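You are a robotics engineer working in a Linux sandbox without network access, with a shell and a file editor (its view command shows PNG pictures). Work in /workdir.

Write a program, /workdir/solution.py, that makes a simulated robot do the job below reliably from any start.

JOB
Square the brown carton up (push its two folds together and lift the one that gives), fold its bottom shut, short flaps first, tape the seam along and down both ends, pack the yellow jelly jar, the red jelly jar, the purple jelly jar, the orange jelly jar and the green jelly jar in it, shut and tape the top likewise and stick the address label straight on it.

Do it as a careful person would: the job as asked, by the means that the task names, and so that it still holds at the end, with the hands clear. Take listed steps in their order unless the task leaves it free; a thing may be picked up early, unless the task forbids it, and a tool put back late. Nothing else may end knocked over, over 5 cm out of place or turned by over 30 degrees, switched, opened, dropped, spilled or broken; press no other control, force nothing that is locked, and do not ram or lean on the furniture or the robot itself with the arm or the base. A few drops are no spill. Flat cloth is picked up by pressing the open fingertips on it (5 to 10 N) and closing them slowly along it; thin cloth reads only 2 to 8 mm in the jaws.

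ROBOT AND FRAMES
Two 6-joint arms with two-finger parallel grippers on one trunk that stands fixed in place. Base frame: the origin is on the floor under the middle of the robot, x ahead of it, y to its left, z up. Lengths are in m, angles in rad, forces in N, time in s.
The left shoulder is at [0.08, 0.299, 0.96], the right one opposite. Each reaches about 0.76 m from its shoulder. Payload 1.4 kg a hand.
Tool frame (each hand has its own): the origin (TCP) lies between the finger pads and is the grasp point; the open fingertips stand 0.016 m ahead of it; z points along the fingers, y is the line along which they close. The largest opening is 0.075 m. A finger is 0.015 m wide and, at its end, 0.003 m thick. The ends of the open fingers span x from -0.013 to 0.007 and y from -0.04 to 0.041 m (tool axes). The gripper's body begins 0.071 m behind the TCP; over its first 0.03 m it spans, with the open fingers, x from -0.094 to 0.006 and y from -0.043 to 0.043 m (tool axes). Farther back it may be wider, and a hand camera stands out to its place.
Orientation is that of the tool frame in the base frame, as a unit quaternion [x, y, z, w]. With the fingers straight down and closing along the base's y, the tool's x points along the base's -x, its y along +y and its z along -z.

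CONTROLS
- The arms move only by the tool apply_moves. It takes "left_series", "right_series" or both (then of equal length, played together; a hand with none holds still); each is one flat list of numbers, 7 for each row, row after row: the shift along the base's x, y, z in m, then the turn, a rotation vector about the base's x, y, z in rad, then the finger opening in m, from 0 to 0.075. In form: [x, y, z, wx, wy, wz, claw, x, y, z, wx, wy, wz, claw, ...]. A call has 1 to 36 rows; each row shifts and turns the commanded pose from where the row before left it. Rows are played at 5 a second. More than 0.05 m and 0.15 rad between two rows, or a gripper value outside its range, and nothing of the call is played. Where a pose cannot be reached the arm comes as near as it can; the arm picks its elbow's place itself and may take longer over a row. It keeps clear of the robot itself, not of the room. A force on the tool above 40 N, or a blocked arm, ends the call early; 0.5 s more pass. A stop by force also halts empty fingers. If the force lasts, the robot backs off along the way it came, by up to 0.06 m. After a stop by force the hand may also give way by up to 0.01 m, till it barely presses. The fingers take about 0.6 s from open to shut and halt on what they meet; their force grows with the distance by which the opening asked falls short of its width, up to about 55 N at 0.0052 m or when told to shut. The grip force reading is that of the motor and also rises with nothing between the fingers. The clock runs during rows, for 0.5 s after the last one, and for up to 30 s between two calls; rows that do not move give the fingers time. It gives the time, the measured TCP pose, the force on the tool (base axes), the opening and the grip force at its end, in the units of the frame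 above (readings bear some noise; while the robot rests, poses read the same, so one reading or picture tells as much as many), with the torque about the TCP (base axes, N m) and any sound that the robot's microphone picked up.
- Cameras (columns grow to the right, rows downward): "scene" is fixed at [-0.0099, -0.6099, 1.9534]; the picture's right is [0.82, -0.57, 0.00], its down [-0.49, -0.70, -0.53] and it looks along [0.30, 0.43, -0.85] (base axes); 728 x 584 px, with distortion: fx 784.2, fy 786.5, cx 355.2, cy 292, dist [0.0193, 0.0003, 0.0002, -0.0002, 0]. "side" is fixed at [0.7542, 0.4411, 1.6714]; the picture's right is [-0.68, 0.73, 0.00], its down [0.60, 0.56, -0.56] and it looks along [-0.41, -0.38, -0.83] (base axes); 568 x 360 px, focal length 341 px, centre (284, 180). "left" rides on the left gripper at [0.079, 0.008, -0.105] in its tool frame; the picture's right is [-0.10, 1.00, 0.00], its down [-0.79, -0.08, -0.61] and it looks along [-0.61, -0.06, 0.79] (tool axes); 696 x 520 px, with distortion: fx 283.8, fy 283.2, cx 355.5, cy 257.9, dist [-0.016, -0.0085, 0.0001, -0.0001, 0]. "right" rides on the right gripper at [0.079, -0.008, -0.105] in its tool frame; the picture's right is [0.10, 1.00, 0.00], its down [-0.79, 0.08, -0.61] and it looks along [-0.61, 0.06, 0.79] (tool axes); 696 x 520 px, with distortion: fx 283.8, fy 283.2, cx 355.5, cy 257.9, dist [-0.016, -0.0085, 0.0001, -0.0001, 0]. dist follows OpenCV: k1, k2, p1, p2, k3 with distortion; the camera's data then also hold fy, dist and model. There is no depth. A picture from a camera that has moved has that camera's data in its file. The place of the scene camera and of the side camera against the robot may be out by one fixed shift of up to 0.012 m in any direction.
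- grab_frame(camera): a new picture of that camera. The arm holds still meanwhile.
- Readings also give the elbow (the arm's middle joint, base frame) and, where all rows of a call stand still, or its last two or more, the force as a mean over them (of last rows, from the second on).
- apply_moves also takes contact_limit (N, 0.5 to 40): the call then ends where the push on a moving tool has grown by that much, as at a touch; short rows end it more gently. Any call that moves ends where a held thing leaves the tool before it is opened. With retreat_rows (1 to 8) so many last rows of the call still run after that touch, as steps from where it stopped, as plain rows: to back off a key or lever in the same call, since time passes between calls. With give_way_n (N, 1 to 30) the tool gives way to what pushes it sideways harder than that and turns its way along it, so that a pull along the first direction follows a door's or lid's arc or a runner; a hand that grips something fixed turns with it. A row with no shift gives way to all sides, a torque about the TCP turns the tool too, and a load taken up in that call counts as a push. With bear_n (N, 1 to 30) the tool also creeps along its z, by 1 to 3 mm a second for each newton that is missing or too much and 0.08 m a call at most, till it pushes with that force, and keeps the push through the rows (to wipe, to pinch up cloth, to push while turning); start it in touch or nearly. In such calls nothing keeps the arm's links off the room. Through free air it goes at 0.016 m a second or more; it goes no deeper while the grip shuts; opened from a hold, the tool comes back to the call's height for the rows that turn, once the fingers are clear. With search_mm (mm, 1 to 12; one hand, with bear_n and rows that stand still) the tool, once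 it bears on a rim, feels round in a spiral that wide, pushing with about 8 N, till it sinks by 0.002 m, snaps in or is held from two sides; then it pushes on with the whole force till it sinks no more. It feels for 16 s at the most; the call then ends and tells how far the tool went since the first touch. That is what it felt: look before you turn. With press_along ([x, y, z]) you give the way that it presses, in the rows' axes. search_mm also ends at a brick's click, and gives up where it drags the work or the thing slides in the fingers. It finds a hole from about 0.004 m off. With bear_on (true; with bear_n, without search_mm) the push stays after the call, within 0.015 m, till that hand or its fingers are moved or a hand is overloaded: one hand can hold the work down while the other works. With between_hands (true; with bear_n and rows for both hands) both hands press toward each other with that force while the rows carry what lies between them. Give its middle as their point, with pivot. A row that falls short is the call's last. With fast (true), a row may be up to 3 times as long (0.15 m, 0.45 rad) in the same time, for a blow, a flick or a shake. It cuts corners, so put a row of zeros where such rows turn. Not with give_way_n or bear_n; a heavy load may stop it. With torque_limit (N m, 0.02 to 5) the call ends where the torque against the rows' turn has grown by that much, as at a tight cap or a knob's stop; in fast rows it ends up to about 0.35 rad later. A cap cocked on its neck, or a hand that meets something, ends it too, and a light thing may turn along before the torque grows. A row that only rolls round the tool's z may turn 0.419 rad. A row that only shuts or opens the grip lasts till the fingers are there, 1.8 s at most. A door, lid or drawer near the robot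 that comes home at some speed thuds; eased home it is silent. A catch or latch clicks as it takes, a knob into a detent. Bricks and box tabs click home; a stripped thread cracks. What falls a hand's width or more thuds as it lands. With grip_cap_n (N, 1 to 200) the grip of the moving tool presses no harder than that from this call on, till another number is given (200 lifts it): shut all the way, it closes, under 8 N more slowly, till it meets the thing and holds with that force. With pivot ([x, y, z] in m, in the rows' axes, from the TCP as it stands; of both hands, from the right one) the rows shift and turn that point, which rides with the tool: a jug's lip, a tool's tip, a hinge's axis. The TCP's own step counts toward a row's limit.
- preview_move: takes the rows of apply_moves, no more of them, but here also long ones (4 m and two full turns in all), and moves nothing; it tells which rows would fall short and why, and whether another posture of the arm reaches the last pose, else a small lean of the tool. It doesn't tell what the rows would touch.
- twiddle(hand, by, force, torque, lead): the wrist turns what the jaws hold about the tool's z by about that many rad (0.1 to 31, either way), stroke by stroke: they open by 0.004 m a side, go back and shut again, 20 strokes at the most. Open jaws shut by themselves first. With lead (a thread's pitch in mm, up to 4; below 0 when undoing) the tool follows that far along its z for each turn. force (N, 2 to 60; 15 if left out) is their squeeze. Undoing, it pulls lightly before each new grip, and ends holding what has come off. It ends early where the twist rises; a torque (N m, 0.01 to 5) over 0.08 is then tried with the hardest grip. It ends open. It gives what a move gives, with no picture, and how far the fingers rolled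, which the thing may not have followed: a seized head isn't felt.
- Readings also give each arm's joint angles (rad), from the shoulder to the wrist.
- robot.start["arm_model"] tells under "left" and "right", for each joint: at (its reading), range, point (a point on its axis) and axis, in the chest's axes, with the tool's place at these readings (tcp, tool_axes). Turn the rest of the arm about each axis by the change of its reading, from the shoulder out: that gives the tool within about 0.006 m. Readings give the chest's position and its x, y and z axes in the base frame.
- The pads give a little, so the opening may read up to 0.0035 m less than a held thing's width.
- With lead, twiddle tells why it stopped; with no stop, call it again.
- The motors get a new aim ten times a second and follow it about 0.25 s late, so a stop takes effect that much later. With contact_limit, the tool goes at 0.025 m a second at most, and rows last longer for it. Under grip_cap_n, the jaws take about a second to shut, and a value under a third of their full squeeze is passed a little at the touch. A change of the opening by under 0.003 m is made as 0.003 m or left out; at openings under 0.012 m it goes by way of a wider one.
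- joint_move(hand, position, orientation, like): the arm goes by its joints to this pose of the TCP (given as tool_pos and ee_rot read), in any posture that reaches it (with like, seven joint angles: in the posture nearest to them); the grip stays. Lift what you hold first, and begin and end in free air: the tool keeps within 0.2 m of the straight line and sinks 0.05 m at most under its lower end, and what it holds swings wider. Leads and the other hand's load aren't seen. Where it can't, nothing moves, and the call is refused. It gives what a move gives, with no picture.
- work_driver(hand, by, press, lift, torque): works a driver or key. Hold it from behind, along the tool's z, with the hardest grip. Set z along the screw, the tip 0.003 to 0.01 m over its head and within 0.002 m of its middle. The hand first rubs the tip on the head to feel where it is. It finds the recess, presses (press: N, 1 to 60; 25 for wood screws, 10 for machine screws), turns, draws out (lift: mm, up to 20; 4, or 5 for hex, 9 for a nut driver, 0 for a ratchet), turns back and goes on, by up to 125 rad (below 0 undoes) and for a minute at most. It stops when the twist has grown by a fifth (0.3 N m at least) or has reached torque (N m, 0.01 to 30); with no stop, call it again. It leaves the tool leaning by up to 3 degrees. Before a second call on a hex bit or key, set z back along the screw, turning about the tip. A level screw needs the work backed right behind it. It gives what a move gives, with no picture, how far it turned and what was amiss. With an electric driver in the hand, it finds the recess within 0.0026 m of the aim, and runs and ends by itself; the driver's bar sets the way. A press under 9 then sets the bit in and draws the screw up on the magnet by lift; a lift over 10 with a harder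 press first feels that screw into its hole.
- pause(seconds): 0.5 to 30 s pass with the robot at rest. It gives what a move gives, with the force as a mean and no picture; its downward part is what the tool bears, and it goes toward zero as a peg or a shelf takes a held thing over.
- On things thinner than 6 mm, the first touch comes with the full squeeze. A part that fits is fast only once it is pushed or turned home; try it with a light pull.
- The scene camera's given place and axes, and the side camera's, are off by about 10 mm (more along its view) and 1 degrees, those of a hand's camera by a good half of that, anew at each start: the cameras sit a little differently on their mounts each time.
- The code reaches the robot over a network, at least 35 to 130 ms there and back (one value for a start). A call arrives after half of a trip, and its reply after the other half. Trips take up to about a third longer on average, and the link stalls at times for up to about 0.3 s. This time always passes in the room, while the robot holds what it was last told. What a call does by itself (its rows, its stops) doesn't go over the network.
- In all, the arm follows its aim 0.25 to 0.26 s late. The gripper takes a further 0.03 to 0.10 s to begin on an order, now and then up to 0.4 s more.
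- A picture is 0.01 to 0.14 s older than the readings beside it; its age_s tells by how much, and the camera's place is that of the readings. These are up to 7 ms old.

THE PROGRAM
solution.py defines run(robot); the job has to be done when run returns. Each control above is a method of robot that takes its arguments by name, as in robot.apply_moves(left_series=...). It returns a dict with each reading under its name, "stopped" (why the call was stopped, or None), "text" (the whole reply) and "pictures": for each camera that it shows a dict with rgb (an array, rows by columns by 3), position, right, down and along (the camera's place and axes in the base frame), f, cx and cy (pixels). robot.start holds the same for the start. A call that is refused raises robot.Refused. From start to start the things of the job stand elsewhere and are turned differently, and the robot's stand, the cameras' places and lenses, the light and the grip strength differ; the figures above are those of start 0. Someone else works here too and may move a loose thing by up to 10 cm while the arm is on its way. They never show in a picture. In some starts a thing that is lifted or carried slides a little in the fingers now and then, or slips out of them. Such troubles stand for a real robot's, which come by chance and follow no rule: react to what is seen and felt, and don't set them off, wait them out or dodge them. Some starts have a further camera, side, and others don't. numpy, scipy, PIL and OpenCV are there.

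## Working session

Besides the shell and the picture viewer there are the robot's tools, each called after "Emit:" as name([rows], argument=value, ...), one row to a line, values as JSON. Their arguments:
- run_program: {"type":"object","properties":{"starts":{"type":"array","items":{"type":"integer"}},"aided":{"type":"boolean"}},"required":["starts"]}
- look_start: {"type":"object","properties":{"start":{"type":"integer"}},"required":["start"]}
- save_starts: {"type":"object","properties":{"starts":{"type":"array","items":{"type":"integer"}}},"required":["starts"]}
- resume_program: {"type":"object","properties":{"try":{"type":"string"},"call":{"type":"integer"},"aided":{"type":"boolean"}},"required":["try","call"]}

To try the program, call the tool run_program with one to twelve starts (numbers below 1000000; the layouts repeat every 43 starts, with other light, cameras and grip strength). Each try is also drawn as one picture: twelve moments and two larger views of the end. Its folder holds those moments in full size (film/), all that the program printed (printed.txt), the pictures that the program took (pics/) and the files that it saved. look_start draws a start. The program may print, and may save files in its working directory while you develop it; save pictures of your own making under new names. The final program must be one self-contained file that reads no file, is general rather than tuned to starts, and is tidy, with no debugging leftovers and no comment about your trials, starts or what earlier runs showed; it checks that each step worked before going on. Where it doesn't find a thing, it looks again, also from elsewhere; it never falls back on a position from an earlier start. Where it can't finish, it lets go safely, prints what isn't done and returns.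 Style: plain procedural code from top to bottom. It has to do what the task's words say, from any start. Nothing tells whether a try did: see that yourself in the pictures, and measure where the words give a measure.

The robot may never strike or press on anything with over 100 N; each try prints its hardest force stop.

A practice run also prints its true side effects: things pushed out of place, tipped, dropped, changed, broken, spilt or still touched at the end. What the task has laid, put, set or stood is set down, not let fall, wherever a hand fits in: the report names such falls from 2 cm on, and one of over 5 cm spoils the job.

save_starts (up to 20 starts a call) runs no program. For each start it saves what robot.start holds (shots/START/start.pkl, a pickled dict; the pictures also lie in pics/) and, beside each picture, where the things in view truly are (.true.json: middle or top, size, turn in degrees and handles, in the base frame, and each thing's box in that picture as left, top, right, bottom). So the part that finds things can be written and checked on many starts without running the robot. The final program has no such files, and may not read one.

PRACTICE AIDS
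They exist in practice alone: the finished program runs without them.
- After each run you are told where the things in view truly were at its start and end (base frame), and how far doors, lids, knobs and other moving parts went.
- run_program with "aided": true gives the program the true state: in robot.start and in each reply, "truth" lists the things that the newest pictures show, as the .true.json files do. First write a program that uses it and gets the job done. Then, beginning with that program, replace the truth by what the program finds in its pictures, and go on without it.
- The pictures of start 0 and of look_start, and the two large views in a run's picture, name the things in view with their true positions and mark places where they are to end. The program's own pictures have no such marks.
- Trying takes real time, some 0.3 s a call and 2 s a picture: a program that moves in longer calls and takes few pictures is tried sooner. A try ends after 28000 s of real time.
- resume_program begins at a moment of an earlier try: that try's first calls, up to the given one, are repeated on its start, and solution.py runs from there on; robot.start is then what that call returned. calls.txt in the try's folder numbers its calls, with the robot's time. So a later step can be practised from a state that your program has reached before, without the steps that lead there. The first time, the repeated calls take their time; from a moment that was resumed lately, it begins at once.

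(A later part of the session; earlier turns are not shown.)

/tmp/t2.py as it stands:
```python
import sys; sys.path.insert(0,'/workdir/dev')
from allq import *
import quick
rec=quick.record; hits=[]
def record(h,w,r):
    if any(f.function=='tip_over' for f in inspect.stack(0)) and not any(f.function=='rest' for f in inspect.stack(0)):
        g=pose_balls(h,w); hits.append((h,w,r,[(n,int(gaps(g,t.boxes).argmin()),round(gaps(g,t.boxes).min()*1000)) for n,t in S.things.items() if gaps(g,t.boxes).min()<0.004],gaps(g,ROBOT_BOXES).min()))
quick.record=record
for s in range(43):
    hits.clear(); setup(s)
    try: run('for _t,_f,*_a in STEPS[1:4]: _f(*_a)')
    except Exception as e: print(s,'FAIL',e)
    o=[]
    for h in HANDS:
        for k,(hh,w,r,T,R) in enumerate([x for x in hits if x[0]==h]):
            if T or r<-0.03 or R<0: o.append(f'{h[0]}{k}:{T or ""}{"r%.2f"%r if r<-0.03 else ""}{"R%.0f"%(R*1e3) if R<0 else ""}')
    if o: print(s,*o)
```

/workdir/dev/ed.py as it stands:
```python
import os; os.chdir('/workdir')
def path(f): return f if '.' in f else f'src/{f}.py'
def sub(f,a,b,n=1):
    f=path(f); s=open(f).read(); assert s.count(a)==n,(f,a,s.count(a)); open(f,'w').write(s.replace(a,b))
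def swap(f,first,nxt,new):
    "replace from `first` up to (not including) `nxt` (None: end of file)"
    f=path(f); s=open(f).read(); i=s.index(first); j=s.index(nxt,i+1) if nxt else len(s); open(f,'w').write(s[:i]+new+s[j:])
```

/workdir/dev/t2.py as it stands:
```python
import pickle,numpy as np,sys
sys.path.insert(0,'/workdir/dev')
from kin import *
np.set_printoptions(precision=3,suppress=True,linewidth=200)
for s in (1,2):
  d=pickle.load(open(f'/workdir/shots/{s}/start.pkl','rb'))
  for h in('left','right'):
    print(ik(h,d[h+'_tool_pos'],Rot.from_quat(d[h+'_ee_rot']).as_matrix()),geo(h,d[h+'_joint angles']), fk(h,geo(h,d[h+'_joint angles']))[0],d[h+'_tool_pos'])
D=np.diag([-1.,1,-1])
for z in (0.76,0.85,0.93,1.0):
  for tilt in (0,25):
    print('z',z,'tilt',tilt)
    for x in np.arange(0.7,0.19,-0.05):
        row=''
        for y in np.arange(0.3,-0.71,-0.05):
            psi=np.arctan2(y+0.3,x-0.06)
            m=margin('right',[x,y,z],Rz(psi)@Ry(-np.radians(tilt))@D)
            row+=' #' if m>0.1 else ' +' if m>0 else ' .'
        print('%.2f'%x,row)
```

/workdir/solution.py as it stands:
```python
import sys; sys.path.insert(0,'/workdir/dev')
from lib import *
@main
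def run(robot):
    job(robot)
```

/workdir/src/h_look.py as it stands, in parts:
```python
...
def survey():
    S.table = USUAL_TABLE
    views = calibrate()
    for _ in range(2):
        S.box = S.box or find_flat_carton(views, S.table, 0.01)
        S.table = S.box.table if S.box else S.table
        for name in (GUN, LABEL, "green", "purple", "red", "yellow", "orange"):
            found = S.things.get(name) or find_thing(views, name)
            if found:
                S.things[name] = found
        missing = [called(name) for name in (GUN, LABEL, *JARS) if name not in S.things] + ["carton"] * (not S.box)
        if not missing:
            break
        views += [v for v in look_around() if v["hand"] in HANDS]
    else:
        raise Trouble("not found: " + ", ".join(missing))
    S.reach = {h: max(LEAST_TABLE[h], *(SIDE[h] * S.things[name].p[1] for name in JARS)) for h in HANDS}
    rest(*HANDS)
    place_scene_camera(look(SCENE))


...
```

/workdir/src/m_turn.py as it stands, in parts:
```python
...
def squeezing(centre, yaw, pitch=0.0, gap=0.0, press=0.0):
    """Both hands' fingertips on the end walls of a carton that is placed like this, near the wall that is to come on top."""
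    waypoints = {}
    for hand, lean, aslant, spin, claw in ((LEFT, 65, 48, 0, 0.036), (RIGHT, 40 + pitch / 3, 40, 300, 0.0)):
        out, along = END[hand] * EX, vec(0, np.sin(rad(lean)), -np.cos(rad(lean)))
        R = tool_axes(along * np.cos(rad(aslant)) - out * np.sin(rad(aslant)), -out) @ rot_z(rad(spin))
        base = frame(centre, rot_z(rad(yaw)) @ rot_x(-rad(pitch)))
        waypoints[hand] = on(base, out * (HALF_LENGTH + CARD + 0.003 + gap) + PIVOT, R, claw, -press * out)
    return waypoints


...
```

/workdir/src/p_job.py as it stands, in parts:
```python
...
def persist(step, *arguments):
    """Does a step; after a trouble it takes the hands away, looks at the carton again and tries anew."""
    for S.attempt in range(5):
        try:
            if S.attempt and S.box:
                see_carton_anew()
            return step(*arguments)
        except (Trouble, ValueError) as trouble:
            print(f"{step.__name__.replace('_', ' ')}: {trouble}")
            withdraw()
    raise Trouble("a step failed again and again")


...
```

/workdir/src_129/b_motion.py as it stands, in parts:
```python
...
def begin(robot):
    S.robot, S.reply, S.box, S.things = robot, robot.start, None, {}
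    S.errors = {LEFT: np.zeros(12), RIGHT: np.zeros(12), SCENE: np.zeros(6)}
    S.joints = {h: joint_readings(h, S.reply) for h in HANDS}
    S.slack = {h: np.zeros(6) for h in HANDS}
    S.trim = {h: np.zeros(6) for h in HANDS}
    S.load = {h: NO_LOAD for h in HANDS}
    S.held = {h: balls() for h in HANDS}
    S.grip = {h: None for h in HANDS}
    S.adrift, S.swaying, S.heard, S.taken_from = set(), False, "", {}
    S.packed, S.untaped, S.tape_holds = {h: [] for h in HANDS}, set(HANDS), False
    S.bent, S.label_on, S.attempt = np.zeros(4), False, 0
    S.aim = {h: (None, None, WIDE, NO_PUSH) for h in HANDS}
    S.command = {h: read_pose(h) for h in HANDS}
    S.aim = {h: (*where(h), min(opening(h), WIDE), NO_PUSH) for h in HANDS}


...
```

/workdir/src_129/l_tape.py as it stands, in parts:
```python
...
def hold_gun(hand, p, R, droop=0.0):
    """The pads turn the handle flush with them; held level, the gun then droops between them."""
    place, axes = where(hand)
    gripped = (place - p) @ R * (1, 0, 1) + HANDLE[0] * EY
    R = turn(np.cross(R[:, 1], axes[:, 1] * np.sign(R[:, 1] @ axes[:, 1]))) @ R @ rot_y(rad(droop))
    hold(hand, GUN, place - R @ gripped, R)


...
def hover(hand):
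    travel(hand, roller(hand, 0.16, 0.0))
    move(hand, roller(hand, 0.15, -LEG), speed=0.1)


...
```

```bash
cd /workdir; python3 - <<'E'
import sys; sys.path.insert(0,'dev')
from ed import *
sub('m_turn','for hand, lean, aslant, spin, claw in ((LEFT, 65, 48, 0, 0.036), (RIGHT, 40 + pitch / 3, 40, 300, 0.0)):','for hand, lean, aslant, spin in ((LEFT, 60 + pitch / 8, 34, 30), (RIGHT, 42 + pitch / 3, 40, 300)):')
sub('m_turn','PIVOT, R, claw, -press','PIVOT, R, 0.0, -press')
E
OFF=1 python3 /tmp/t2.py | cut -c1-330; grep -n "tape was not\|TROUBLE" runs/129_start65/log.txt runs/129_start76/log.txt | cut -c1-200;  awk -F'[:# ]' -v a=800 -v b=1075 '{n=($1==""?$2:$1)+0} n>=a && n<=b' runs/129_start65/log.txt | grep -v " see 0" | cut -c1-150
```

```text
29 r1:R-0
runs/129_start65/log.txt:106:467: TROUBLE pack jar: the left hand has no hold of the jar check_jar:31 < take_jar:47 < pack_jar:140 < persist:59
runs/129_start65/log.txt:124:526: TROUBLE pack jar: a move was stopped (stopped in row 5 (left hand): the held thing left the tool; the commanded pose is now the measured one) play:215 < play:61 < mov
runs/129_start65/log.txt:221:861: TROUBLE shut and tape: the tape was not laid in one piece tape_right_half:221 < shut_and_tape:111 < persist:59
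runs/129_start65/log.txt:285:1042: TROUBLE shut and tape: the tape was not laid in one piece tape_left_half:245 < shut_and_tape:116 < persist:59
runs/129_start76/log.txt:26:132: TROUBLE shut and tape: a flap did not fold fold:55 < bend_left_flap:140 < fold_short_flaps:83 < fold_shut:95 < shut_and_tape:110 < persist:59
runs/129_start76/log.txt:121:542: TROUBLE pack jar: the orange jar does not go in pack_jar:149 < persist:59
runs/129_start76/log.txt:180:819: TROUBLE shut and tape: the carton is not to be seen see_carton:72 < push_carton:183 < make_room:209 < tape_left_half:231 < shut_and_tape:116 < persist:59
803: roll [124. -1. -45.] h[-2 -8 4]r[-3 -6 0] err[0 1 1] y0.9 s-1 t90
804: roll [121. 3. -26.] h[-8 -13 3]r[-7 -13 -10] err[0 1 1] y0.9 s-1 t90 rip, snap, rip
805: roll [128. -1. -6.] h[-4 -6 3]r[-4 -7 -3] err[0 1 1] y0.9 s-1 t90 rip
806: roll [95. -1. 27.] h[-2 -8 4]r[-1 -5 0] err[0 1 1] y0.9 s-1 t90
808: roll [82. 1. 24.] h[-1 -7 4]r[-1 -6 -2] err[0 1 1] y0.9 s-1 t90
809: roll [87. -5. 16.] h[2 -7 4]r[2 -4 0] err[0 1 1] y0.9 s-1 t90 rip
810: roll [70. -1. 17.] h[2 -7 5]r[ 2 -10 1] err[0 1 1] y0.9 s-1 t90
811: roll [50. 1. 16.] h[3 -8 6]r[4 -7 4] err[0 1 1] y0.9 s-1 t90 rip
812: roll [30. 2. 16.] h[2 -8 5]r[3 -6 2] err[0 1 1] y0.9 s-1 t90 rip
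813: roll [10. 0. 16.] h[3 -8 5]r[3 -6 3] err[0 1 1] y0.9 s-1 t90 rip
814: roll [10. 2. 33.] h[-2 -7 3]r[-1 -4 -5] err[0 1 1] y0.9 s-1 t90
815: roll [ 60. -0. 119.] h[-2 -9 3]r[-2 -4 -5] err[0 1 1] y0.9 s-1 t90 snap
821: gun 0.61 [-0.273 -0.242 -0.124 -0.411] h[-2 -6 4]r[-3 -3 -1] h[-2 -6 3]r[-3 -3 -1]
825: roll [124. 0. -45.] h[-3 -8 4]r[-4 -6 -2] err[0 1 1] y0.9 s-1 t90
826: roll [121. 4. -27.] h[-7 -13 2]r[-8 -12 -10] err[0 1 1] y0.9 s-1 t90 rip, snap, rip
827: roll [125. 0. -4.] h[-4 -7 2]r[-2 -7 -2] err[0 1 1] y0.9 s-1 t90 rip
828: roll [94. -1. 27.] h[-3 -8 4]r[-1 -8 1] err[0 1 1] y0.9 s-1 t90
830: roll [86. 3. 19.] h[-1 -6 4]r[-2 -7 0] err[0 1 1] y0.9 s-1 t90
831: roll [88. -3. 17.] h[2 -7 4]r[3 -7 4] err[0 1 1] y0.9 s-1 t90 rip
832: roll [71. -1. 16.] h[2 -8 5]r[2 -7 3] err[0 1 1] y0.9 s-1 t90 rip
833: roll [50. 2. 17.] h[3 -8 6]r[3 -7 4] err[0 1 1] y0.9 s-1 t90 rip
834: roll [29. 3. 17.] h[3 -8 4]r[3 -7 2] err[0 1 1] y0.9 s-1 t90 rip
835: roll [ 8. 2. 17.] h[2 -8 4]r[2 -7 1] err[0 1 1] y0.9 s-1 t90 rip
836: roll [ 7. 3. 36.] h[-1 -8 2]r[0 -6 -2] err[0 1 1] y0.9 s-1 t90
837: roll [ 58. 1. 122.] h[-2 -10 3]r[-2 -5 -3] err[0 1 1] y0.9 s-1 t90 snap
843: gun 0.58 [-1.2 -0.2 -0.4 -1.1] h[-3 -6 2]r[-4 -3 0] h[-3 -7 1]r[-4 -3 3]
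846: roll [124. 1. -47.] h[-2 -8 1]r[-2 -5 4] err[0 1 1] y0.9 s-1 t90
847: roll [121. 4. -26.] h[-8 -13 1]r[-8 -11 -6] err[0 1 1] y0.9 s-1 t90 rip, snap, rip
848: roll [128. 1. -5.] h[-3 -6 0]r[-4 -5 1] err[0 1 1] y0.9 s-1 t90 rip
849: roll [96. 1. 27.] h[-2 -8 2]r[-2 -8 4] err[0 1 1] y0.9 s-1 t90
854: roll [86. -0. 18.] h[-1 -7 1]r[0 -6 4] err[0 1 1] y0.9 s-1 t90
855: roll [88. -6. 17.] h[2 -6 2]r[0 -6 4] err[0 1 1] y0.9 s-1 t90 rip
856: roll [70. -2. 16.] h[3 -7 2]r[0 -7 7] err[0 1 1] y0.9 s-1 t90 rip
857: roll [50. -0. 16.] h[3 -8 4]r[3 -6 6] err[0 1 1] y0.9 s-1 t90 rip
858: roll [29. 3. 17.] h[3 -8 3]r[4 -8 7] err[0 1 1] y0.9 s-1 t90 rip
859: roll [10. 0. 17.] h[3 -8 3]r[1 -8 6] err[0 1 1] y0.9 s-1 t90 rip
860: roll [13. 5. 33.] h[-1 -9 1]r[-2 -7 -1] err[0 1 1] y0.9 s-1 t90
861: roll [ 63. -2. 119.] h[-2 -10 0]r[-2 -8 -1] err[0 1 1] y0.9 s-1 t90 snap
861: TROUBLE shut and tape: the tape was not laid in one piece tape_right_half:221 < shut_and_tape:111 < persist:59
869: down [-4.5 0.5 -3.4] [ 0. 0. -3.1] h[-3 4 0]r[-1 0 6]
889: fold 2 [-65.1 -4.5 4.7] bb90 bt90 fb90 ft90 lb90 lt90 rt90
897: tape gun 0.85 0.7
897: thing tape gun h[0 5 1]r[1 0 1]
908: gun 0.57 [ 0.8 -2.1 0.1 -0. ] h[0 -6 3]r[1 0 2] h[-2 -6 3]r[-2 0 -1]
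915: roll [125. 2. -45.] h[-2 -8 4]r[-2 -3 0] err[0 1 1] y0.9 s-1 t90
916: roll [122. 4. -26.] h[-8 -12 3]r[-8 -11 -10] err[0 1 1] y0.9 s-1 t90 rip
917: roll [127. 2. -4.] h[-3 -7 3]r[-3 -4 -5] err[0 1 1] y0.9 s-1 t90 rip
918: roll [96. 2. 27.] h[-2 -8 4]r[-4 -6 -1] err[0 1 1] y0.9 s-1 t90
921: roll [87. 1. 19.] h[-1 -7 3]r[0 -5 -1] err[0 1 1] y0.9 s-1 t90
922: roll [89. -4. 17.] h[2 -8 4]r[2 -5 2] err[0 1 1] y0.9 s-1 t90 rip
923: roll [71. -1. 17.] h[2 -7 5]r[1 -8 2] err[0 1 1] y0.9 s-1 t90 rip
924: roll [52. -0. 16.] h[3 -8 5]r[3 -6 4] err[0 1 1] y0.9 s-1 t90 rip
925: roll [31. 1. 17.] h[3 -8 5]r[3 -6 1] err[0 1 1] y0.9 s-1 t90 rip
926: roll [10. 0. 17.] h[2 -8 5]r[4 -8 2] err[0 1 1] y0.9 s-1 t90 rip
927: roll [12. 5. 36.] h[0 -8 3]r[-1 -6 -6] err[0 1 1] y0.9 s-1 t90
928: roll [ 60. -1. 123.] h[-2 -10 3]r[-1 -5 -4] err[0 1 1] y0.9 s-1 t90 snap
946: gun 0.54 [-1.2 -5. 0.5 1. ] h[5 0 -1]r[6 -3 -3] h[0 1 0]r[1 -2 2]
952: roll [-131. 4. -43.] h[-5 0 1]r[-4 -2 1] err[4 -1 1] y-0.2 s-1 t90
953: roll [-128. -1. -37.] h[-6 -1 2]r[-3 -8 2] err[4 -1 1] y-0.2 s-1 t90 rip, snap, rip
954: roll [-127. 1. -9.] h[-4 -2 1]r[-2 -8 -1] err[4 -1 1] y-0.2 s-1 t90 rip
955: roll [-95. -0. 31.] h[-6 0 0]r[-4 -4 2] err[4 -1 1] y-0.2 s-1 t90
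958: roll [-94. 7. 21.] h[-4 1 1]r[-3 -2 -1] err[4 -1 1] y-0.2 s-1 t90
959: roll [-96. 3. 21.] h[-4 1 0]r[-6 -1 1] err[4 -1 1] y-0.2 s-1 t90 snap, rip
960: roll [-85. 6. 21.] h[-5 0 0]r[-4 -3 0] err[4 -1 1] y-0.2 s-1 t90
965: roll [-45. 4. 21.] h[-5 1 0]r[-3 -2 0] err[4 -1 1] y-0.2 s-1 t90 rip
966: roll [-2. 4. 21.] h[-5 0 1]r[-6 -3 1] err[4 -1 1] y-0.2 s-1 t90 rip, rip
967: roll [41. 3. 21.] h[-6 0 1]r[-5 -3 0] err[4 -1 1] y-0.2 s-1 t90 rip
968: roll [53. -2. 31.] h[-6 1 1]r[-4 -3 2] err[4 -1 1] y-0.2 s-1 t90 rip
969: roll [ 3. 1. 118.] h[-5 0 1]r[-4 -1 -1] err[4 -1 1] y-0.2 s-1 t90 snap
978: gun 0.57 [ 0.3 2.2 -0.1 0.9] h[-5 2 0]r[-4 -2 -1] h[-3 2 1]r[-2 -2 -2]
986: roll [-132. 5. -42.] h[-3 0 1]r[-2 -1 0] err[5 -1 1] y-0.2 s-1 t90
987: roll [-129. 1. -36.] h[-3 0 1]r[-1 -4 0] err[5 -1 1] y-0.2 s-1 t90 rip
988: roll [-128. 1. -8.] h[-2 -1 1]r[-1 -5 1] err[5 -1 1] y-0.2 s-1 t90 rip
989: roll [-95. 2. 31.] h[-4 0 1]r[-2 -5 -1] err[5 -1 1] y-0.2 s-1 t90
991: roll [-94. 6. 20.] h[-2 1 1]r[-1 -2 -1] err[5 -1 1] y-0.2 s-1 t90
992: roll [-97. 1. 19.] h[-4 1 1]r[-3 -2 0] err[5 -1 1] y-0.2 s-1 t90 snap, rip
993: roll [-86. 5. 19.] h[-3 0 1]r[-3 -1 -1] err[5 -1 1] y-0.2 s-1 t90
998: roll [-45. 4. 19.] h[-3 1 1]r[-1 -2 -1] err[5 -1 1] y-0.2 s-1 t90 rip
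999: roll [-2. 4. 20.] h[-3 0 2]r[-2 -2 1] err[5 -1 1] y-0.2 s-1 t90 rip, rip
1000: roll [40. 3. 20.] h[-3 0 1]r[-2 -2 0] err[5 -1 1] y-0.2 s-1 t90 rip
1001: roll [50. -3. 29.] h[-4 0 1]r[-2 -3 1] err[5 -1 1] y-0.2 s-1 t90 rip
1002: roll [ 1. 1. 122.] h[-3 0 2]r[-4 -3 0] err[5 -1 1] y-0.2 s-1 t90 snap
1011: gun 0.59 [-0. 1. 0.2 0.8] h[-3 1 0]r[-3 -1 -2] h[-2 1 1]r[-2 -1 -1]
1020: roll [-132. 6. -41.] h[-2 1 2]r[-2 -3 0] err[5 -1 1] y-0.2 s-1 t90
1021: roll [-127. 1. -35.] h[-3 -1 3]r[0 -8 2] err[5 -1 1] y-0.2 s-1 t90 rip
1022: roll [-128. 1. -7.] h[-1 -1 2]r[1 -6 0] err[5 -1 1] y-0.2 s-1 t90 rip
1023: roll [-98. 2. 31.] h[-2 0 2]r[0 -5 -1] err[5 -1 1] y-0.2 s-1 t90
1029: roll [-97. 7. 19.] h[-2 1 2]r[-1 -3 0] err[5 -1 1] y-0.2 s-1 t90
1030: roll [-97. 2. 19.] h[-2 0 2]r[-3 -2 1] err[5 -1 1] y-0.2 s-1 t90 snap, rip
1031: roll [-86. 6. 19.] h[-3 1 2]r[-1 -1 2] err[5 -1 1] y-0.2 s-1 t90
1036: roll [-45. 3. 19.] h[-2 1 2]r[-1 -3 1] err[5 -1 1] y-0.2 s-1 t90 rip
1037: roll [-2. 3. 19.] h[-3 0 3]r[-2 -2 0] err[5 -1 1] y-0.2 s-1 t90 rip, rip
1038: roll [38. 2. 19.] h[-3 0 2]r[-2 -1 2] err[5 -1 1] y-0.2 s-1 t90 rip
1039: roll [51. -1. 32.] h[-2 1 2]r[-2 -1 1] err[5 -1 1] y-0.2 s-1 t90
1040: roll [ -1. 2. 122.] h[-2 1 2]r[-2 -3 0] err[5 -1 1] y-0.2 s-1 t90 snap
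1042: TROUBLE shut and tape: the tape was not laid in one piece tape_left_half:245 < shut_and_tape:116 < persist:59
1059: down [-2.9 -0.4 -3.4] [-2.6 -0.4 -0.7] h[-10 2 6]r[-8 3 -8]
1070: tape gun 0.82 0.63
1070: thing tape gun h[1 0 1]r[1 2 1]
1074: tape gun 0.83 0.63
1074: thing tape gun h[2 5 1]r[3 0 1]
```

```bash
cd /workdir; sed -n '1,/^def push_carton/p' src/l_tape.py; sed -n '/^def tape_left_half/,$p' src/l_tape.py
```

```text
# ---------------------------------------------------------------- taping

GUN_GRIPS = {RIGHT: (vec(-0.196, 0.0335, 0.003), pointing(0, 30)), LEFT: (vec(-0.239, 0.0335, 0.005), tool_axes(rot_y(rad(10)) @ EZ, EX))}
HANDOVER_AXES = rot_z(rad(46)) @ rot_y(rad(20)) @ rot_x(rad(89))
HANDOVER = vec(0.32, 0.14, 1.182) - HANDOVER_AXES @ (-0.22, 0.0335, 0), HANDOVER_AXES
ROLLER, LEG, TAPE_FORCE, DROOP = 0.012, 0.042, 5.5, 1.0
TOP, HOLDING_FORCE, STEADYING = CARD + ROLLER, 11, pointing(180, 40)
END, LEAN = {RIGHT: 1.0, LEFT: -1.0}, {RIGHT: 28, LEFT: 23}
END_VIEW = {RIGHT: (0.13, 0.01, 0.07, pointing(185, 30)), LEFT: (-0.14, 0.02, 0.06, pointing(60, 35))}


def gun_grip(hand, p, R, claw):
    return p + R @ GUN_GRIPS[hand][0], R @ GUN_GRIPS[hand][1], claw, NO_PUSH


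def holds_gun(hand):
    return holds(hand, 0.015, 0.03)


def check_gun(hand):
    if not holds_gun(hand):
        raise Trouble(f"the {hand} hand has no hold of the tape gun")


def hold_gun(hand, p, R, droop=0.0):
    """The pads turn the handle flush with them; held level, the gun then droops between them."""
    place, axes = where(hand)
    gripped = (place - p) @ R * (1, 0, 1) + HANDLE[0] * EY
    R = turn(np.cross(R[:, 1], axes[:, 1] * np.sign(R[:, 1] @ axes[:, 1]))) @ R @ rot_y(rad(droop))
    hold(hand, GUN, place - R @ gripped, R)


def see_gun(hand):
    """Learns from the other cameras' last pictures how the gun has settled in the hand."""
    def settled(x):
        Q = R @ rot_y(rad(x[0])) @ R.T
        return place + Q @ (p - place) + R @ x[1:], Q @ R

    (p, R), place, S.held[hand] = held_pose(hand), where(hand)[0], balls()
    views = [look(view["hand"], view) for view in S.views if view["hand"] != hand]
    fits = [fit_edges(views, lambda x: thing_outline(GUN, *settled(x)), [a, 0, 0, 0], [3, 0.004, 0.002, 0.002]) for a in range(-9, 10, 3)]
    x, score = max(fits, key=lambda fit: fit[1] - 0.0003 * fit[0][0] ** 2)
    note("gun", round(score, 2), x * (1, 1000, 1000, 1000), herr(GUN, p, R), herr(GUN, *settled(x)))
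    hold(hand, GUN, *settled(x * (score > 0.45)))


def take_gun():
    goal = approach(RIGHT, GUN, lambda gun: gun_grip(RIGHT, gun.p, gun.R, 0.055), 0.06)
    gun = S.things[GUN]
    move(RIGHT, backed(goal, 0.04), goal, speed=0.06)
    settle(RIGHT)
    close(RIGHT)
    check_gun(RIGHT)
    hold_gun(RIGHT, gun.p, gun.R, DROOP)
    move(RIGHT, bring(RIGHT, gun.p + 0.02 * EZ, gun.R), bring(RIGHT, gun.p + 0.09 * EZ, gun.R), speed=0.1)
    check_gun(RIGHT)


def put_gun_back():
    if S.grip[LEFT]:
        hand_over(LEFT)
        rest(LEFT)
    if not S.grip[RIGHT]:
        return
    p, R = S.taken_from[GUN].p, S.taken_from[GUN].R
    hold_gun(RIGHT, *held_pose(RIGHT), 2 * DROOP)
    travel(RIGHT, bring(RIGHT, p + 0.07 * EZ, R))
    set_down(RIGHT, p, R, 0.05)
    move(RIGHT, backed(S.aim[RIGHT], 0.07), speed=0.1)


def hand_over(giver):
    taker, (p, R) = OTHER[giver], HANDOVER
    travel(giver, bring(giver, p - 0.015 * EZ, R))
    move(giver, bring(giver, p, R))
    check_gun(giver)
    travel(taker, backed(gun_grip(taker, p, R, 0.06), 0.07))
    move(taker, gun_grip(taker, *held_pose(giver), 0.06), speed=0.08)
    settle(taker)
    close(taker)
    check_gun(taker)
    hold_gun(taker, *held_pose(giver))
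    unhold(giver)
    let_go = pose(giver, claw=0.06)
    move_both({taker: [S.aim[taker]] * 6 + [pose(taker, S.aim[taker][0] + 0.012 * EZ)],
               giver: [S.aim[giver]] * 2 + [let_go] * 3 + [backed(let_go, 0.08)]}, speed=0.1)
    check_gun(taker)


def gun_on_seam(hand, along, z, w=0.0, lean=0):
    """The roller on the seam, at this distance from the middle toward the hand's end; the handle leans back by lean more than usual."""
    out, a = END[hand] * EX, rad(LEAN[hand] + lean)
    ahead = -(out * np.sin(a) + EZ * np.cos(a))
    axes = np.column_stack([ahead, np.cross(np.cross(out, EZ), ahead), np.cross(out, EZ)])
    return S.box.middle + S.box.axes @ (along * out + (0, w, z)), S.box.axes @ axes


def roller(hand, along, z, w=0.0, push=(0, 0), lean=0):
    return bring(hand, *gun_on_seam(hand, along, z, w, lean), S.box.axes @ (push[0] * END[hand], 0, push[1]))


def roll(hand, *path, speed=0.04):
    """Rolls while the other hand keeps the carton from sliding."""
    move_both(braced(hand, path), speed)
    check_gun(hand)
    note("roll", ((held_pose(hand)[0] - S.box.middle) @ S.box.axes * 1000).round(), herr(GUN, *held_pose(hand)), terr(S.box), S.reply.get("heard", ""))


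def tape_end_wall(hand):
    """Lays tape up the end wall; tells the roller's place across the seam at which tape was heard coming off, or None."""
    wall = HALF_LENGTH + CARD + ROLLER
    for w in (0, -0.007, 0.007):
        move(hand, roller(hand, wall + 0.012, -LEG, w), speed=0.06)
        settle(hand, within=0.001, most=4)
        S.heard = ""
        roll(hand, roller(hand, wall - 0.006, -LEG, w), speed=0.03)
        roll(hand, *[roller(hand, wall, z, w, (-TAPE_FORCE, 0)) for z in (-LEG, -LEG + 0.012)], speed=0.02)
        if "rip" in S.heard:
            roll(hand, *[roller(hand, wall, z, w, (-f, 0)) for z, f in ((-0.014, TAPE_FORCE), (-0.006, 3), (-0.003, 0))], speed=0.025)
            return w
        roll(hand, roller(hand, wall + 0.012, -LEG + 0.012, w))
    return None


def run_along(hand, w, *places):
    """Presses tape on the seam up to each of the places, steering against the roller's drift."""
    for along in places:
        p, R = S.aim[hand][:2]
        drift = np.clip((held_pose(hand)[0] - p - R @ S.grip[hand].p) @ S.box.axes[:, 1], -0.015, 0.015)
        roll(hand, roller(hand, along, TOP - 0.003, w - 0.7 * drift, (0, -TAPE_FORCE), 3), speed=0.03)


def lay_strip(hand, stop, make_way=None):
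    """Up the end wall, over the edge and along the seam to stop, where lifting the gun back cuts the tape; tells if it was laid in one piece."""
    w = tape_end_wall(hand)
    if w is None:
        return False
    roll(hand, *[roller(hand, *place, w) for place in ((0.128, 0.012), (0.116, 0.029), (0.094, 0.029))], speed=0.05)
    settle(hand, most=3)
    roll(hand, roller(hand, 0.094, TOP - 0.008, w), speed=0.05)
    run_along(hand, w / 2, 0.094, 0.076)
    if make_way:
        make_way()
    torn, S.heard = "snap" in S.heard, ""
    run_along(hand, w / 2, *np.linspace(0.076, stop, 4)[1:])
    laid, torn = "rip" in S.heard, torn or "snap" in S.heard
    S.tape_holds |= laid
    roll(hand, roller(hand, stop, TOP - 0.003, w / 2, (0, -2), 12), roller(hand, stop, TOP + 0.015, w / 2, lean=16), speed=0.03)
    roll(hand, roller(hand, stop + 0.02, 0.06, lean=14), roller(hand, stop + 0.05, 0.12, lean=12), speed=0.08)
    return laid and not torn


def hover(hand):
    travel(hand, roller(hand, 0.16, 0.0))
    move(hand, roller(hand, 0.15, -LEG), speed=0.1)


def steady(u):
    """The right hand's open fingertips, on both sides of the seam, keep the carton in place."""
    move(RIGHT, at(u, 0, 0.014, STEADYING, 0.04), at(u, 0, 0.001, STEADYING, 0.04), speed=0.06)
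    push_with(RIGHT, -HOLDING_FORCE * EZ)


def lift_off(hand, by=0.06):
    ease(hand)
    shift(hand, by * EZ, speed=0.08)


def push_carton(hand, place, inward, R, claw, middle, yaw):
def tape_left_half():
    """The left hand lays a strip from its end till it overlaps the first one; the right hand keeps the carton in place."""
    def make_way():
        lift_off(RIGHT, 0.014)
        steady(0.088)

    if not S.grip[LEFT]:
        make_room()
        if not S.grip[RIGHT]:
            take_gun()
        hand_over(RIGHT)
    for _ in range(3):
        hover(LEFT)
        travel(RIGHT, at(0.025, 0, 0.05, STEADYING, 0.04))
        see_carton(0.005, 2)
        see_gun(LEFT)
        steady(0.025)
        whole = lay_strip(LEFT, -0.048, make_way)
        lift_off(RIGHT)
        if whole:
            return
    raise Trouble("the tape was not laid in one piece")


def look_from(hand, u, w, z, R):
    travel(hand, at(u, w, z, R, WIDE))
    view = look(hand)
    rest(hand)
    return view


def tape_missing(hand):
    """Whether a place on this hand's half of the seam, or on its end wall, has neither more colour nor more gloss than the card beside it."""
    places = [(u, CARD + 0.001) for u in np.arange(0, 0.101, 0.02)] + [(HALF_LENGTH + CARD + 0.002, -z) for z in (0.012, 0.03)]
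    slant = 1 / np.tan(rad(S.box.skew))
    points = np.array([[(END[hand] * u + slant * w, w, z) for w in (-0.045, -0.01, 0.01, 0.045)] for u, z in places]) @ S.box.axes.T + S.box.middle
    most = np.full(len(places), np.nan)
    for view in [look_from(hand, *END_VIEW[hand]), *S.views]:
        pixels, shown = project(view, points)
        shown &= ~hidden(points.reshape(-1, 3), view["place"], S.box.boxes).reshape(shown.shape)
        colours = sample(view["smooth"], pixels) + 1
        vivid, bright = (x[:, 1:3].mean(1) - x[:, ::3].mean(1) for x in (1 - colours.min(2) / colours.max(2), np.log(colours.max(2))))
        clear = shown.all(1) & (np.linalg.norm(pixels[:, 0] - pixels[:, 3], axis=1) > 25)
        most = np.fmax(most, np.where(clear, abs(vivid) + bright.clip(0), np.nan))
    note("tape", hand, (most * 100).round())
    return (most < 0.06).any()
```

```bash
cd /workdir; python3 - <<'E'
import sys; sys.path.insert(0,'dev')
from ed import *
sub('l_tape','''    hold_gun(RIGHT, gun.p, gun.R, DROOP)
''','''    hold_gun(RIGHT, gun.p, gun.R, DROOP)
    S.gun_place = S.gun_place or gun
''')
sub('l_tape','p, R = S.taken_from[GUN].p, S.taken_from[GUN].R','p, R = S.gun_place.p, S.gun_place.R')
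sub('b_motion','S.bent, S.label_on, S.attempt = np.zeros(4), False, 0','S.bent, S.label_on, S.gun_place, S.attempt = np.zeros(4), False, None, 0')
sub('l_tape','''    for _ in range(3):
        hover(''','''    for _ in range(2):
        hover(''',2)
sub('p_job','for S.attempt in range(5):','for S.attempt in range(7):')
E
awk -F'[:# ]' -v a=100 -v b=160 '{n=($1==""?$2:$1)+0} n>=a && n<=b' runs/129_start76/log.txt | cut -c1-150;  python3 dev/post.py 129_start76 116 134 | cut -c1-190; python3 dev/post.py 129_start56 104 120 | cut -c1-190
```

```text
102: fold [ -66.8 -111.3 94.6] [-1. -5.7 0.5] rb4
103: fold [-67.1 50.6 140.4] [-2.1 -1.7 0.6] rb7
111: see 0.69 (0.453,-0.002) t1 y-97 s46 [ 0 2 -2 -3] | err[-2 2 1] y0.1 s-0 t0 rw46
111: see 0.33 (0.448,-0.021) t-2 y-97 s2 [3 0 1 1] | err[19 -52 4] y-0.1 s-45 t0 rw46
115: see 0.64 (0.453,-0.001) t0 y-97 s47 [ 1 2 -1 -3] | err[-2 2 2] y0.5 s0 t0 rw46
115: place 0.4551100623585035 0.05803261951391231 -118
126: see 0.48 (0.443,0.051) t0 y-118 s56 [-5 10 5 0] | err[-2 0 -2] y0.2 s1 t91 bb3 rw55
126: STEP 2 shutting and taping the bottom 188 359
132: TROUBLE shut and tape: a flap did not fold fold:55 < bend_left_flap:140 < fold_short_flaps:83 < fold_shut:95 < shut_and_tape:110 < persist:59
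144: see 0.57 (0.425,0.038) t-0 y-119 s70 [9 1 0 4] | err[-1 3 2] y-1.1 s2 t90 lb10 rw68
155: fold 0 [-57.2 37.6 -11.3] bb4 lb102 rw87
116 stand_up L[-201 313 251] e[0 0 -4] r0 F[1 0 0] o75 R[-48 -10 111] e[-2 1 1] r0 F[-2 -1 3] o50 | err[-2 2 2] y0.5 s0 t0 rw46
117 stand_up R[-45 -9 121] e[1 1 3] r1 F[0 0 0] o3 | err[8 1 -6] y4.5 s16 t9 bb-8 rw30
118 stand_up R[-45 -8 133] e[1 2 3] r1 F[0 1 -2] o2 | err[9 -6 -11] y4.5 s15 t12 bb-6 rw31
119 stand_up R[24 36 237] e[1 3 3] r1 F[5 4 2] o2 | err[90 -135 -123] y21.5 s-8 t90 rw55
120 settle R[24 34 234] e[1 1 1] r0 F[2 1 1] o2 | err[90 -135 -123] y21.5 s-8 t90 rw55
121 settle R[24 34 234] e[1 1 0] r0 F[2 0 0] o2 | err[89 -135 -123] y21.5 s-8 t90 rw55
122 stand_up R[67 57 52] e[-1 1 8] r1 F[-2 2 6] o2 | err[-14 6 -3] y0.4 s-2 t92 bb3 rw55
127 travel L[-124 51 57] e[-2 -3 -1] r0 F[0 -2 -1] o0 | err[-2 0 -2] y0.2 s1 t91 bb2 rw55
128 square_up L[-122 39 54] e[-3 -1 -4] r0 F[-2 4 2] o0 R[14 74 52] e[-1 -2 8] r1 F[0 1 3] o2 | err[15 1 -2] y-0.8 s15 t91 lb10 rw75
129 fold L[-126 40 57] e[-8 1 0] r1 F[-2 3 1] o0 | err[15 1 -2] y-0.8 s15 t91 lb5 rw75
130 fold L[-92 35 51] e[0 -4 -4] r1 F[-5 -2 1] o0 R[14 74 51] e[-1 -2 7] r1 F[3 1 3] o2 | err[-12 3 -2] y-0.8 s-6 t90 lb24 rw96
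131 fold L[-95 34 36] e[-26 -5 -5] r5 F[-8 -1 5] o0 R[14 75 51] e[-1 -2 7] r2 F[3 2 2] o2 | err[-13 2 -2] y-0.8 s-6 t90 lb26 rw96
132 fold L[-99 39 17] e[-45 0 -1] r9 F[-8 -2 6] o0 R[17 76 51] e[2 -1 7] r1 F[9 -3 -2] o3 | err[-15 0 -2] y-0.8 s-7 t90 lb26 rw97
133 ease | err[-16 0 -2] y-0.8 s-7 t90 lb26 rw97
134 back_off L[-99 45 21] e[-45 6 3] r9 F[-6 -2 1] o15 | err[-16 0 -2] y-0.8 s-7 t90 lb25 rw97
107 draw_into_pl L[-141 -243 79] e[1 0 1] r0 F[0 -1 0] o75 R[44 62 55] e[7 -1 2] r1 F[-2 2 3] o2 | err[8 4 -5] y3.2 s-6 t92 bb3 rw57
108 settle R[43 62 54] e[6 -1 1] r1 F[2 1 4] o2 | err[8 5 -5] y3.2 s-6 t92 bb3 rw57
109 settle R[57 57 54] e[1 -1 0] r0 F[3 0 5] o2 | err[-9 12 -4] y1.0 s-7 t92 bb3 rw58
114 travel L[-123 52 59] e[-1 -2 1] r0 F[0 -2 -1] o0 R[49 63 53] e[0 -2 0] r0 F[2 0 3] o2 | err[0 5 -4] y1.6 s-1 t91 bb3 rw58
115 square_up L[-126 41 56] e[-7 1 -2] r1 F[-5 5 2] o0 R[7 73 52] e[-1 -3 -1] r1 F[4 0 2] o2 | err[26 3 -3] y0.6 s18 t90 lb12 rw72
116 fold L[-129 43 56] e[-11 4 0] r2 F[-2 2 1] o0 | err[26 3 -3] y0.6 s18 t91 lb8 rw72
117 fold L[-87 39 52] e[6 0 -2] r1 F[-3 1 1] o0 R[1 73 50] e[-7 -3 -3] r1 F[5 0 2] o2 | err[17 6 -1] y0.6 s5 t90 lb42 rw85
118 fold L[-60 37 39] e[9 -2 -1] r2 F[-1 5 6] o0 | err[18 7 -1] y0.6 s4 t90 fb-2 lb59 rw86
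119 fold L[-50 36 16] e[4 -3 -2] r1 F[0 0 5] o0 R[0 73 49] e[-8 -4 -4] r1 F[5 -4 0] o2 | err[17 7 -1] y0.6 s3 t90 lb77 rw87
120 fold L[-50 35 -14] e[0 -4 -5] r1 F[2 0 4] o0 | err[17 8 0] y0.6 s3 t90 lb101 rw87
```

```bash
cd /workdir; ls; wc -l src/*; cat dev/sol.sh; cat build.py
```

```text
build.py
cache
dev
last.sh
lay.py
logs.sh
pics
runs
shots
solution.py
src
src_127
src_129
start0
two.sh
v
z.sh
   246 src/a_base.py
   314 src/b_motion.py
   110 src/c_room.py
    37 src/d_carton.py
   174 src/e_see.py
   198 src/f_find.py
    59 src/g_plan.py
    84 src/h_look.py
   206 src/i_open.py
   268 src/j_close.py
    86 src/k_carry.py
   270 src/l_tape.py
    39 src/m_turn.py
   154 src/n_jars.py
    98 src/o_label.py
   170 src/p_job.py
  2513 total
#!/bin/bash
# sol.sh 'body lines' : writes a dev solution.py
{ echo "import sys; sys.path.insert(0,'/workdir/dev')"; echo "from lib import *"; echo "@main"; echo "def run(robot):"; echo "$1" | sed 's/^/    /'; } > /workdir/solution.py
import glob,re,ast
s=''.join(open(f).read() for f in sorted(glob.glob('/workdir/src/*.py')))
s=''.join(l for l in s.splitlines(True) if not l.lstrip().startswith('note('))
ast.parse(s); assert not re.search(r'\b(note|truth|tsum|herr|terr)\(',s)
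open('/workdir/solution.py','w').write(s); print(len(s.splitlines()),'lines; longest',max(map(len,s.splitlines())))
t=ast.parse(s); names=[n.id for n in ast.walk(t) if isinstance(n,ast.Name) and isinstance(n.ctx,ast.Load)]
defs=[n.name for n in t.body if isinstance(n,ast.FunctionDef)]+[x.id for n in t.body if isinstance(n,ast.Assign) for tg in n.targets for x in ast.walk(tg) if isinstance(x,ast.Name)]
print('unused',[d for d in defs if d not in names],'twice',{d for d in defs if defs.count(d)>1})
```

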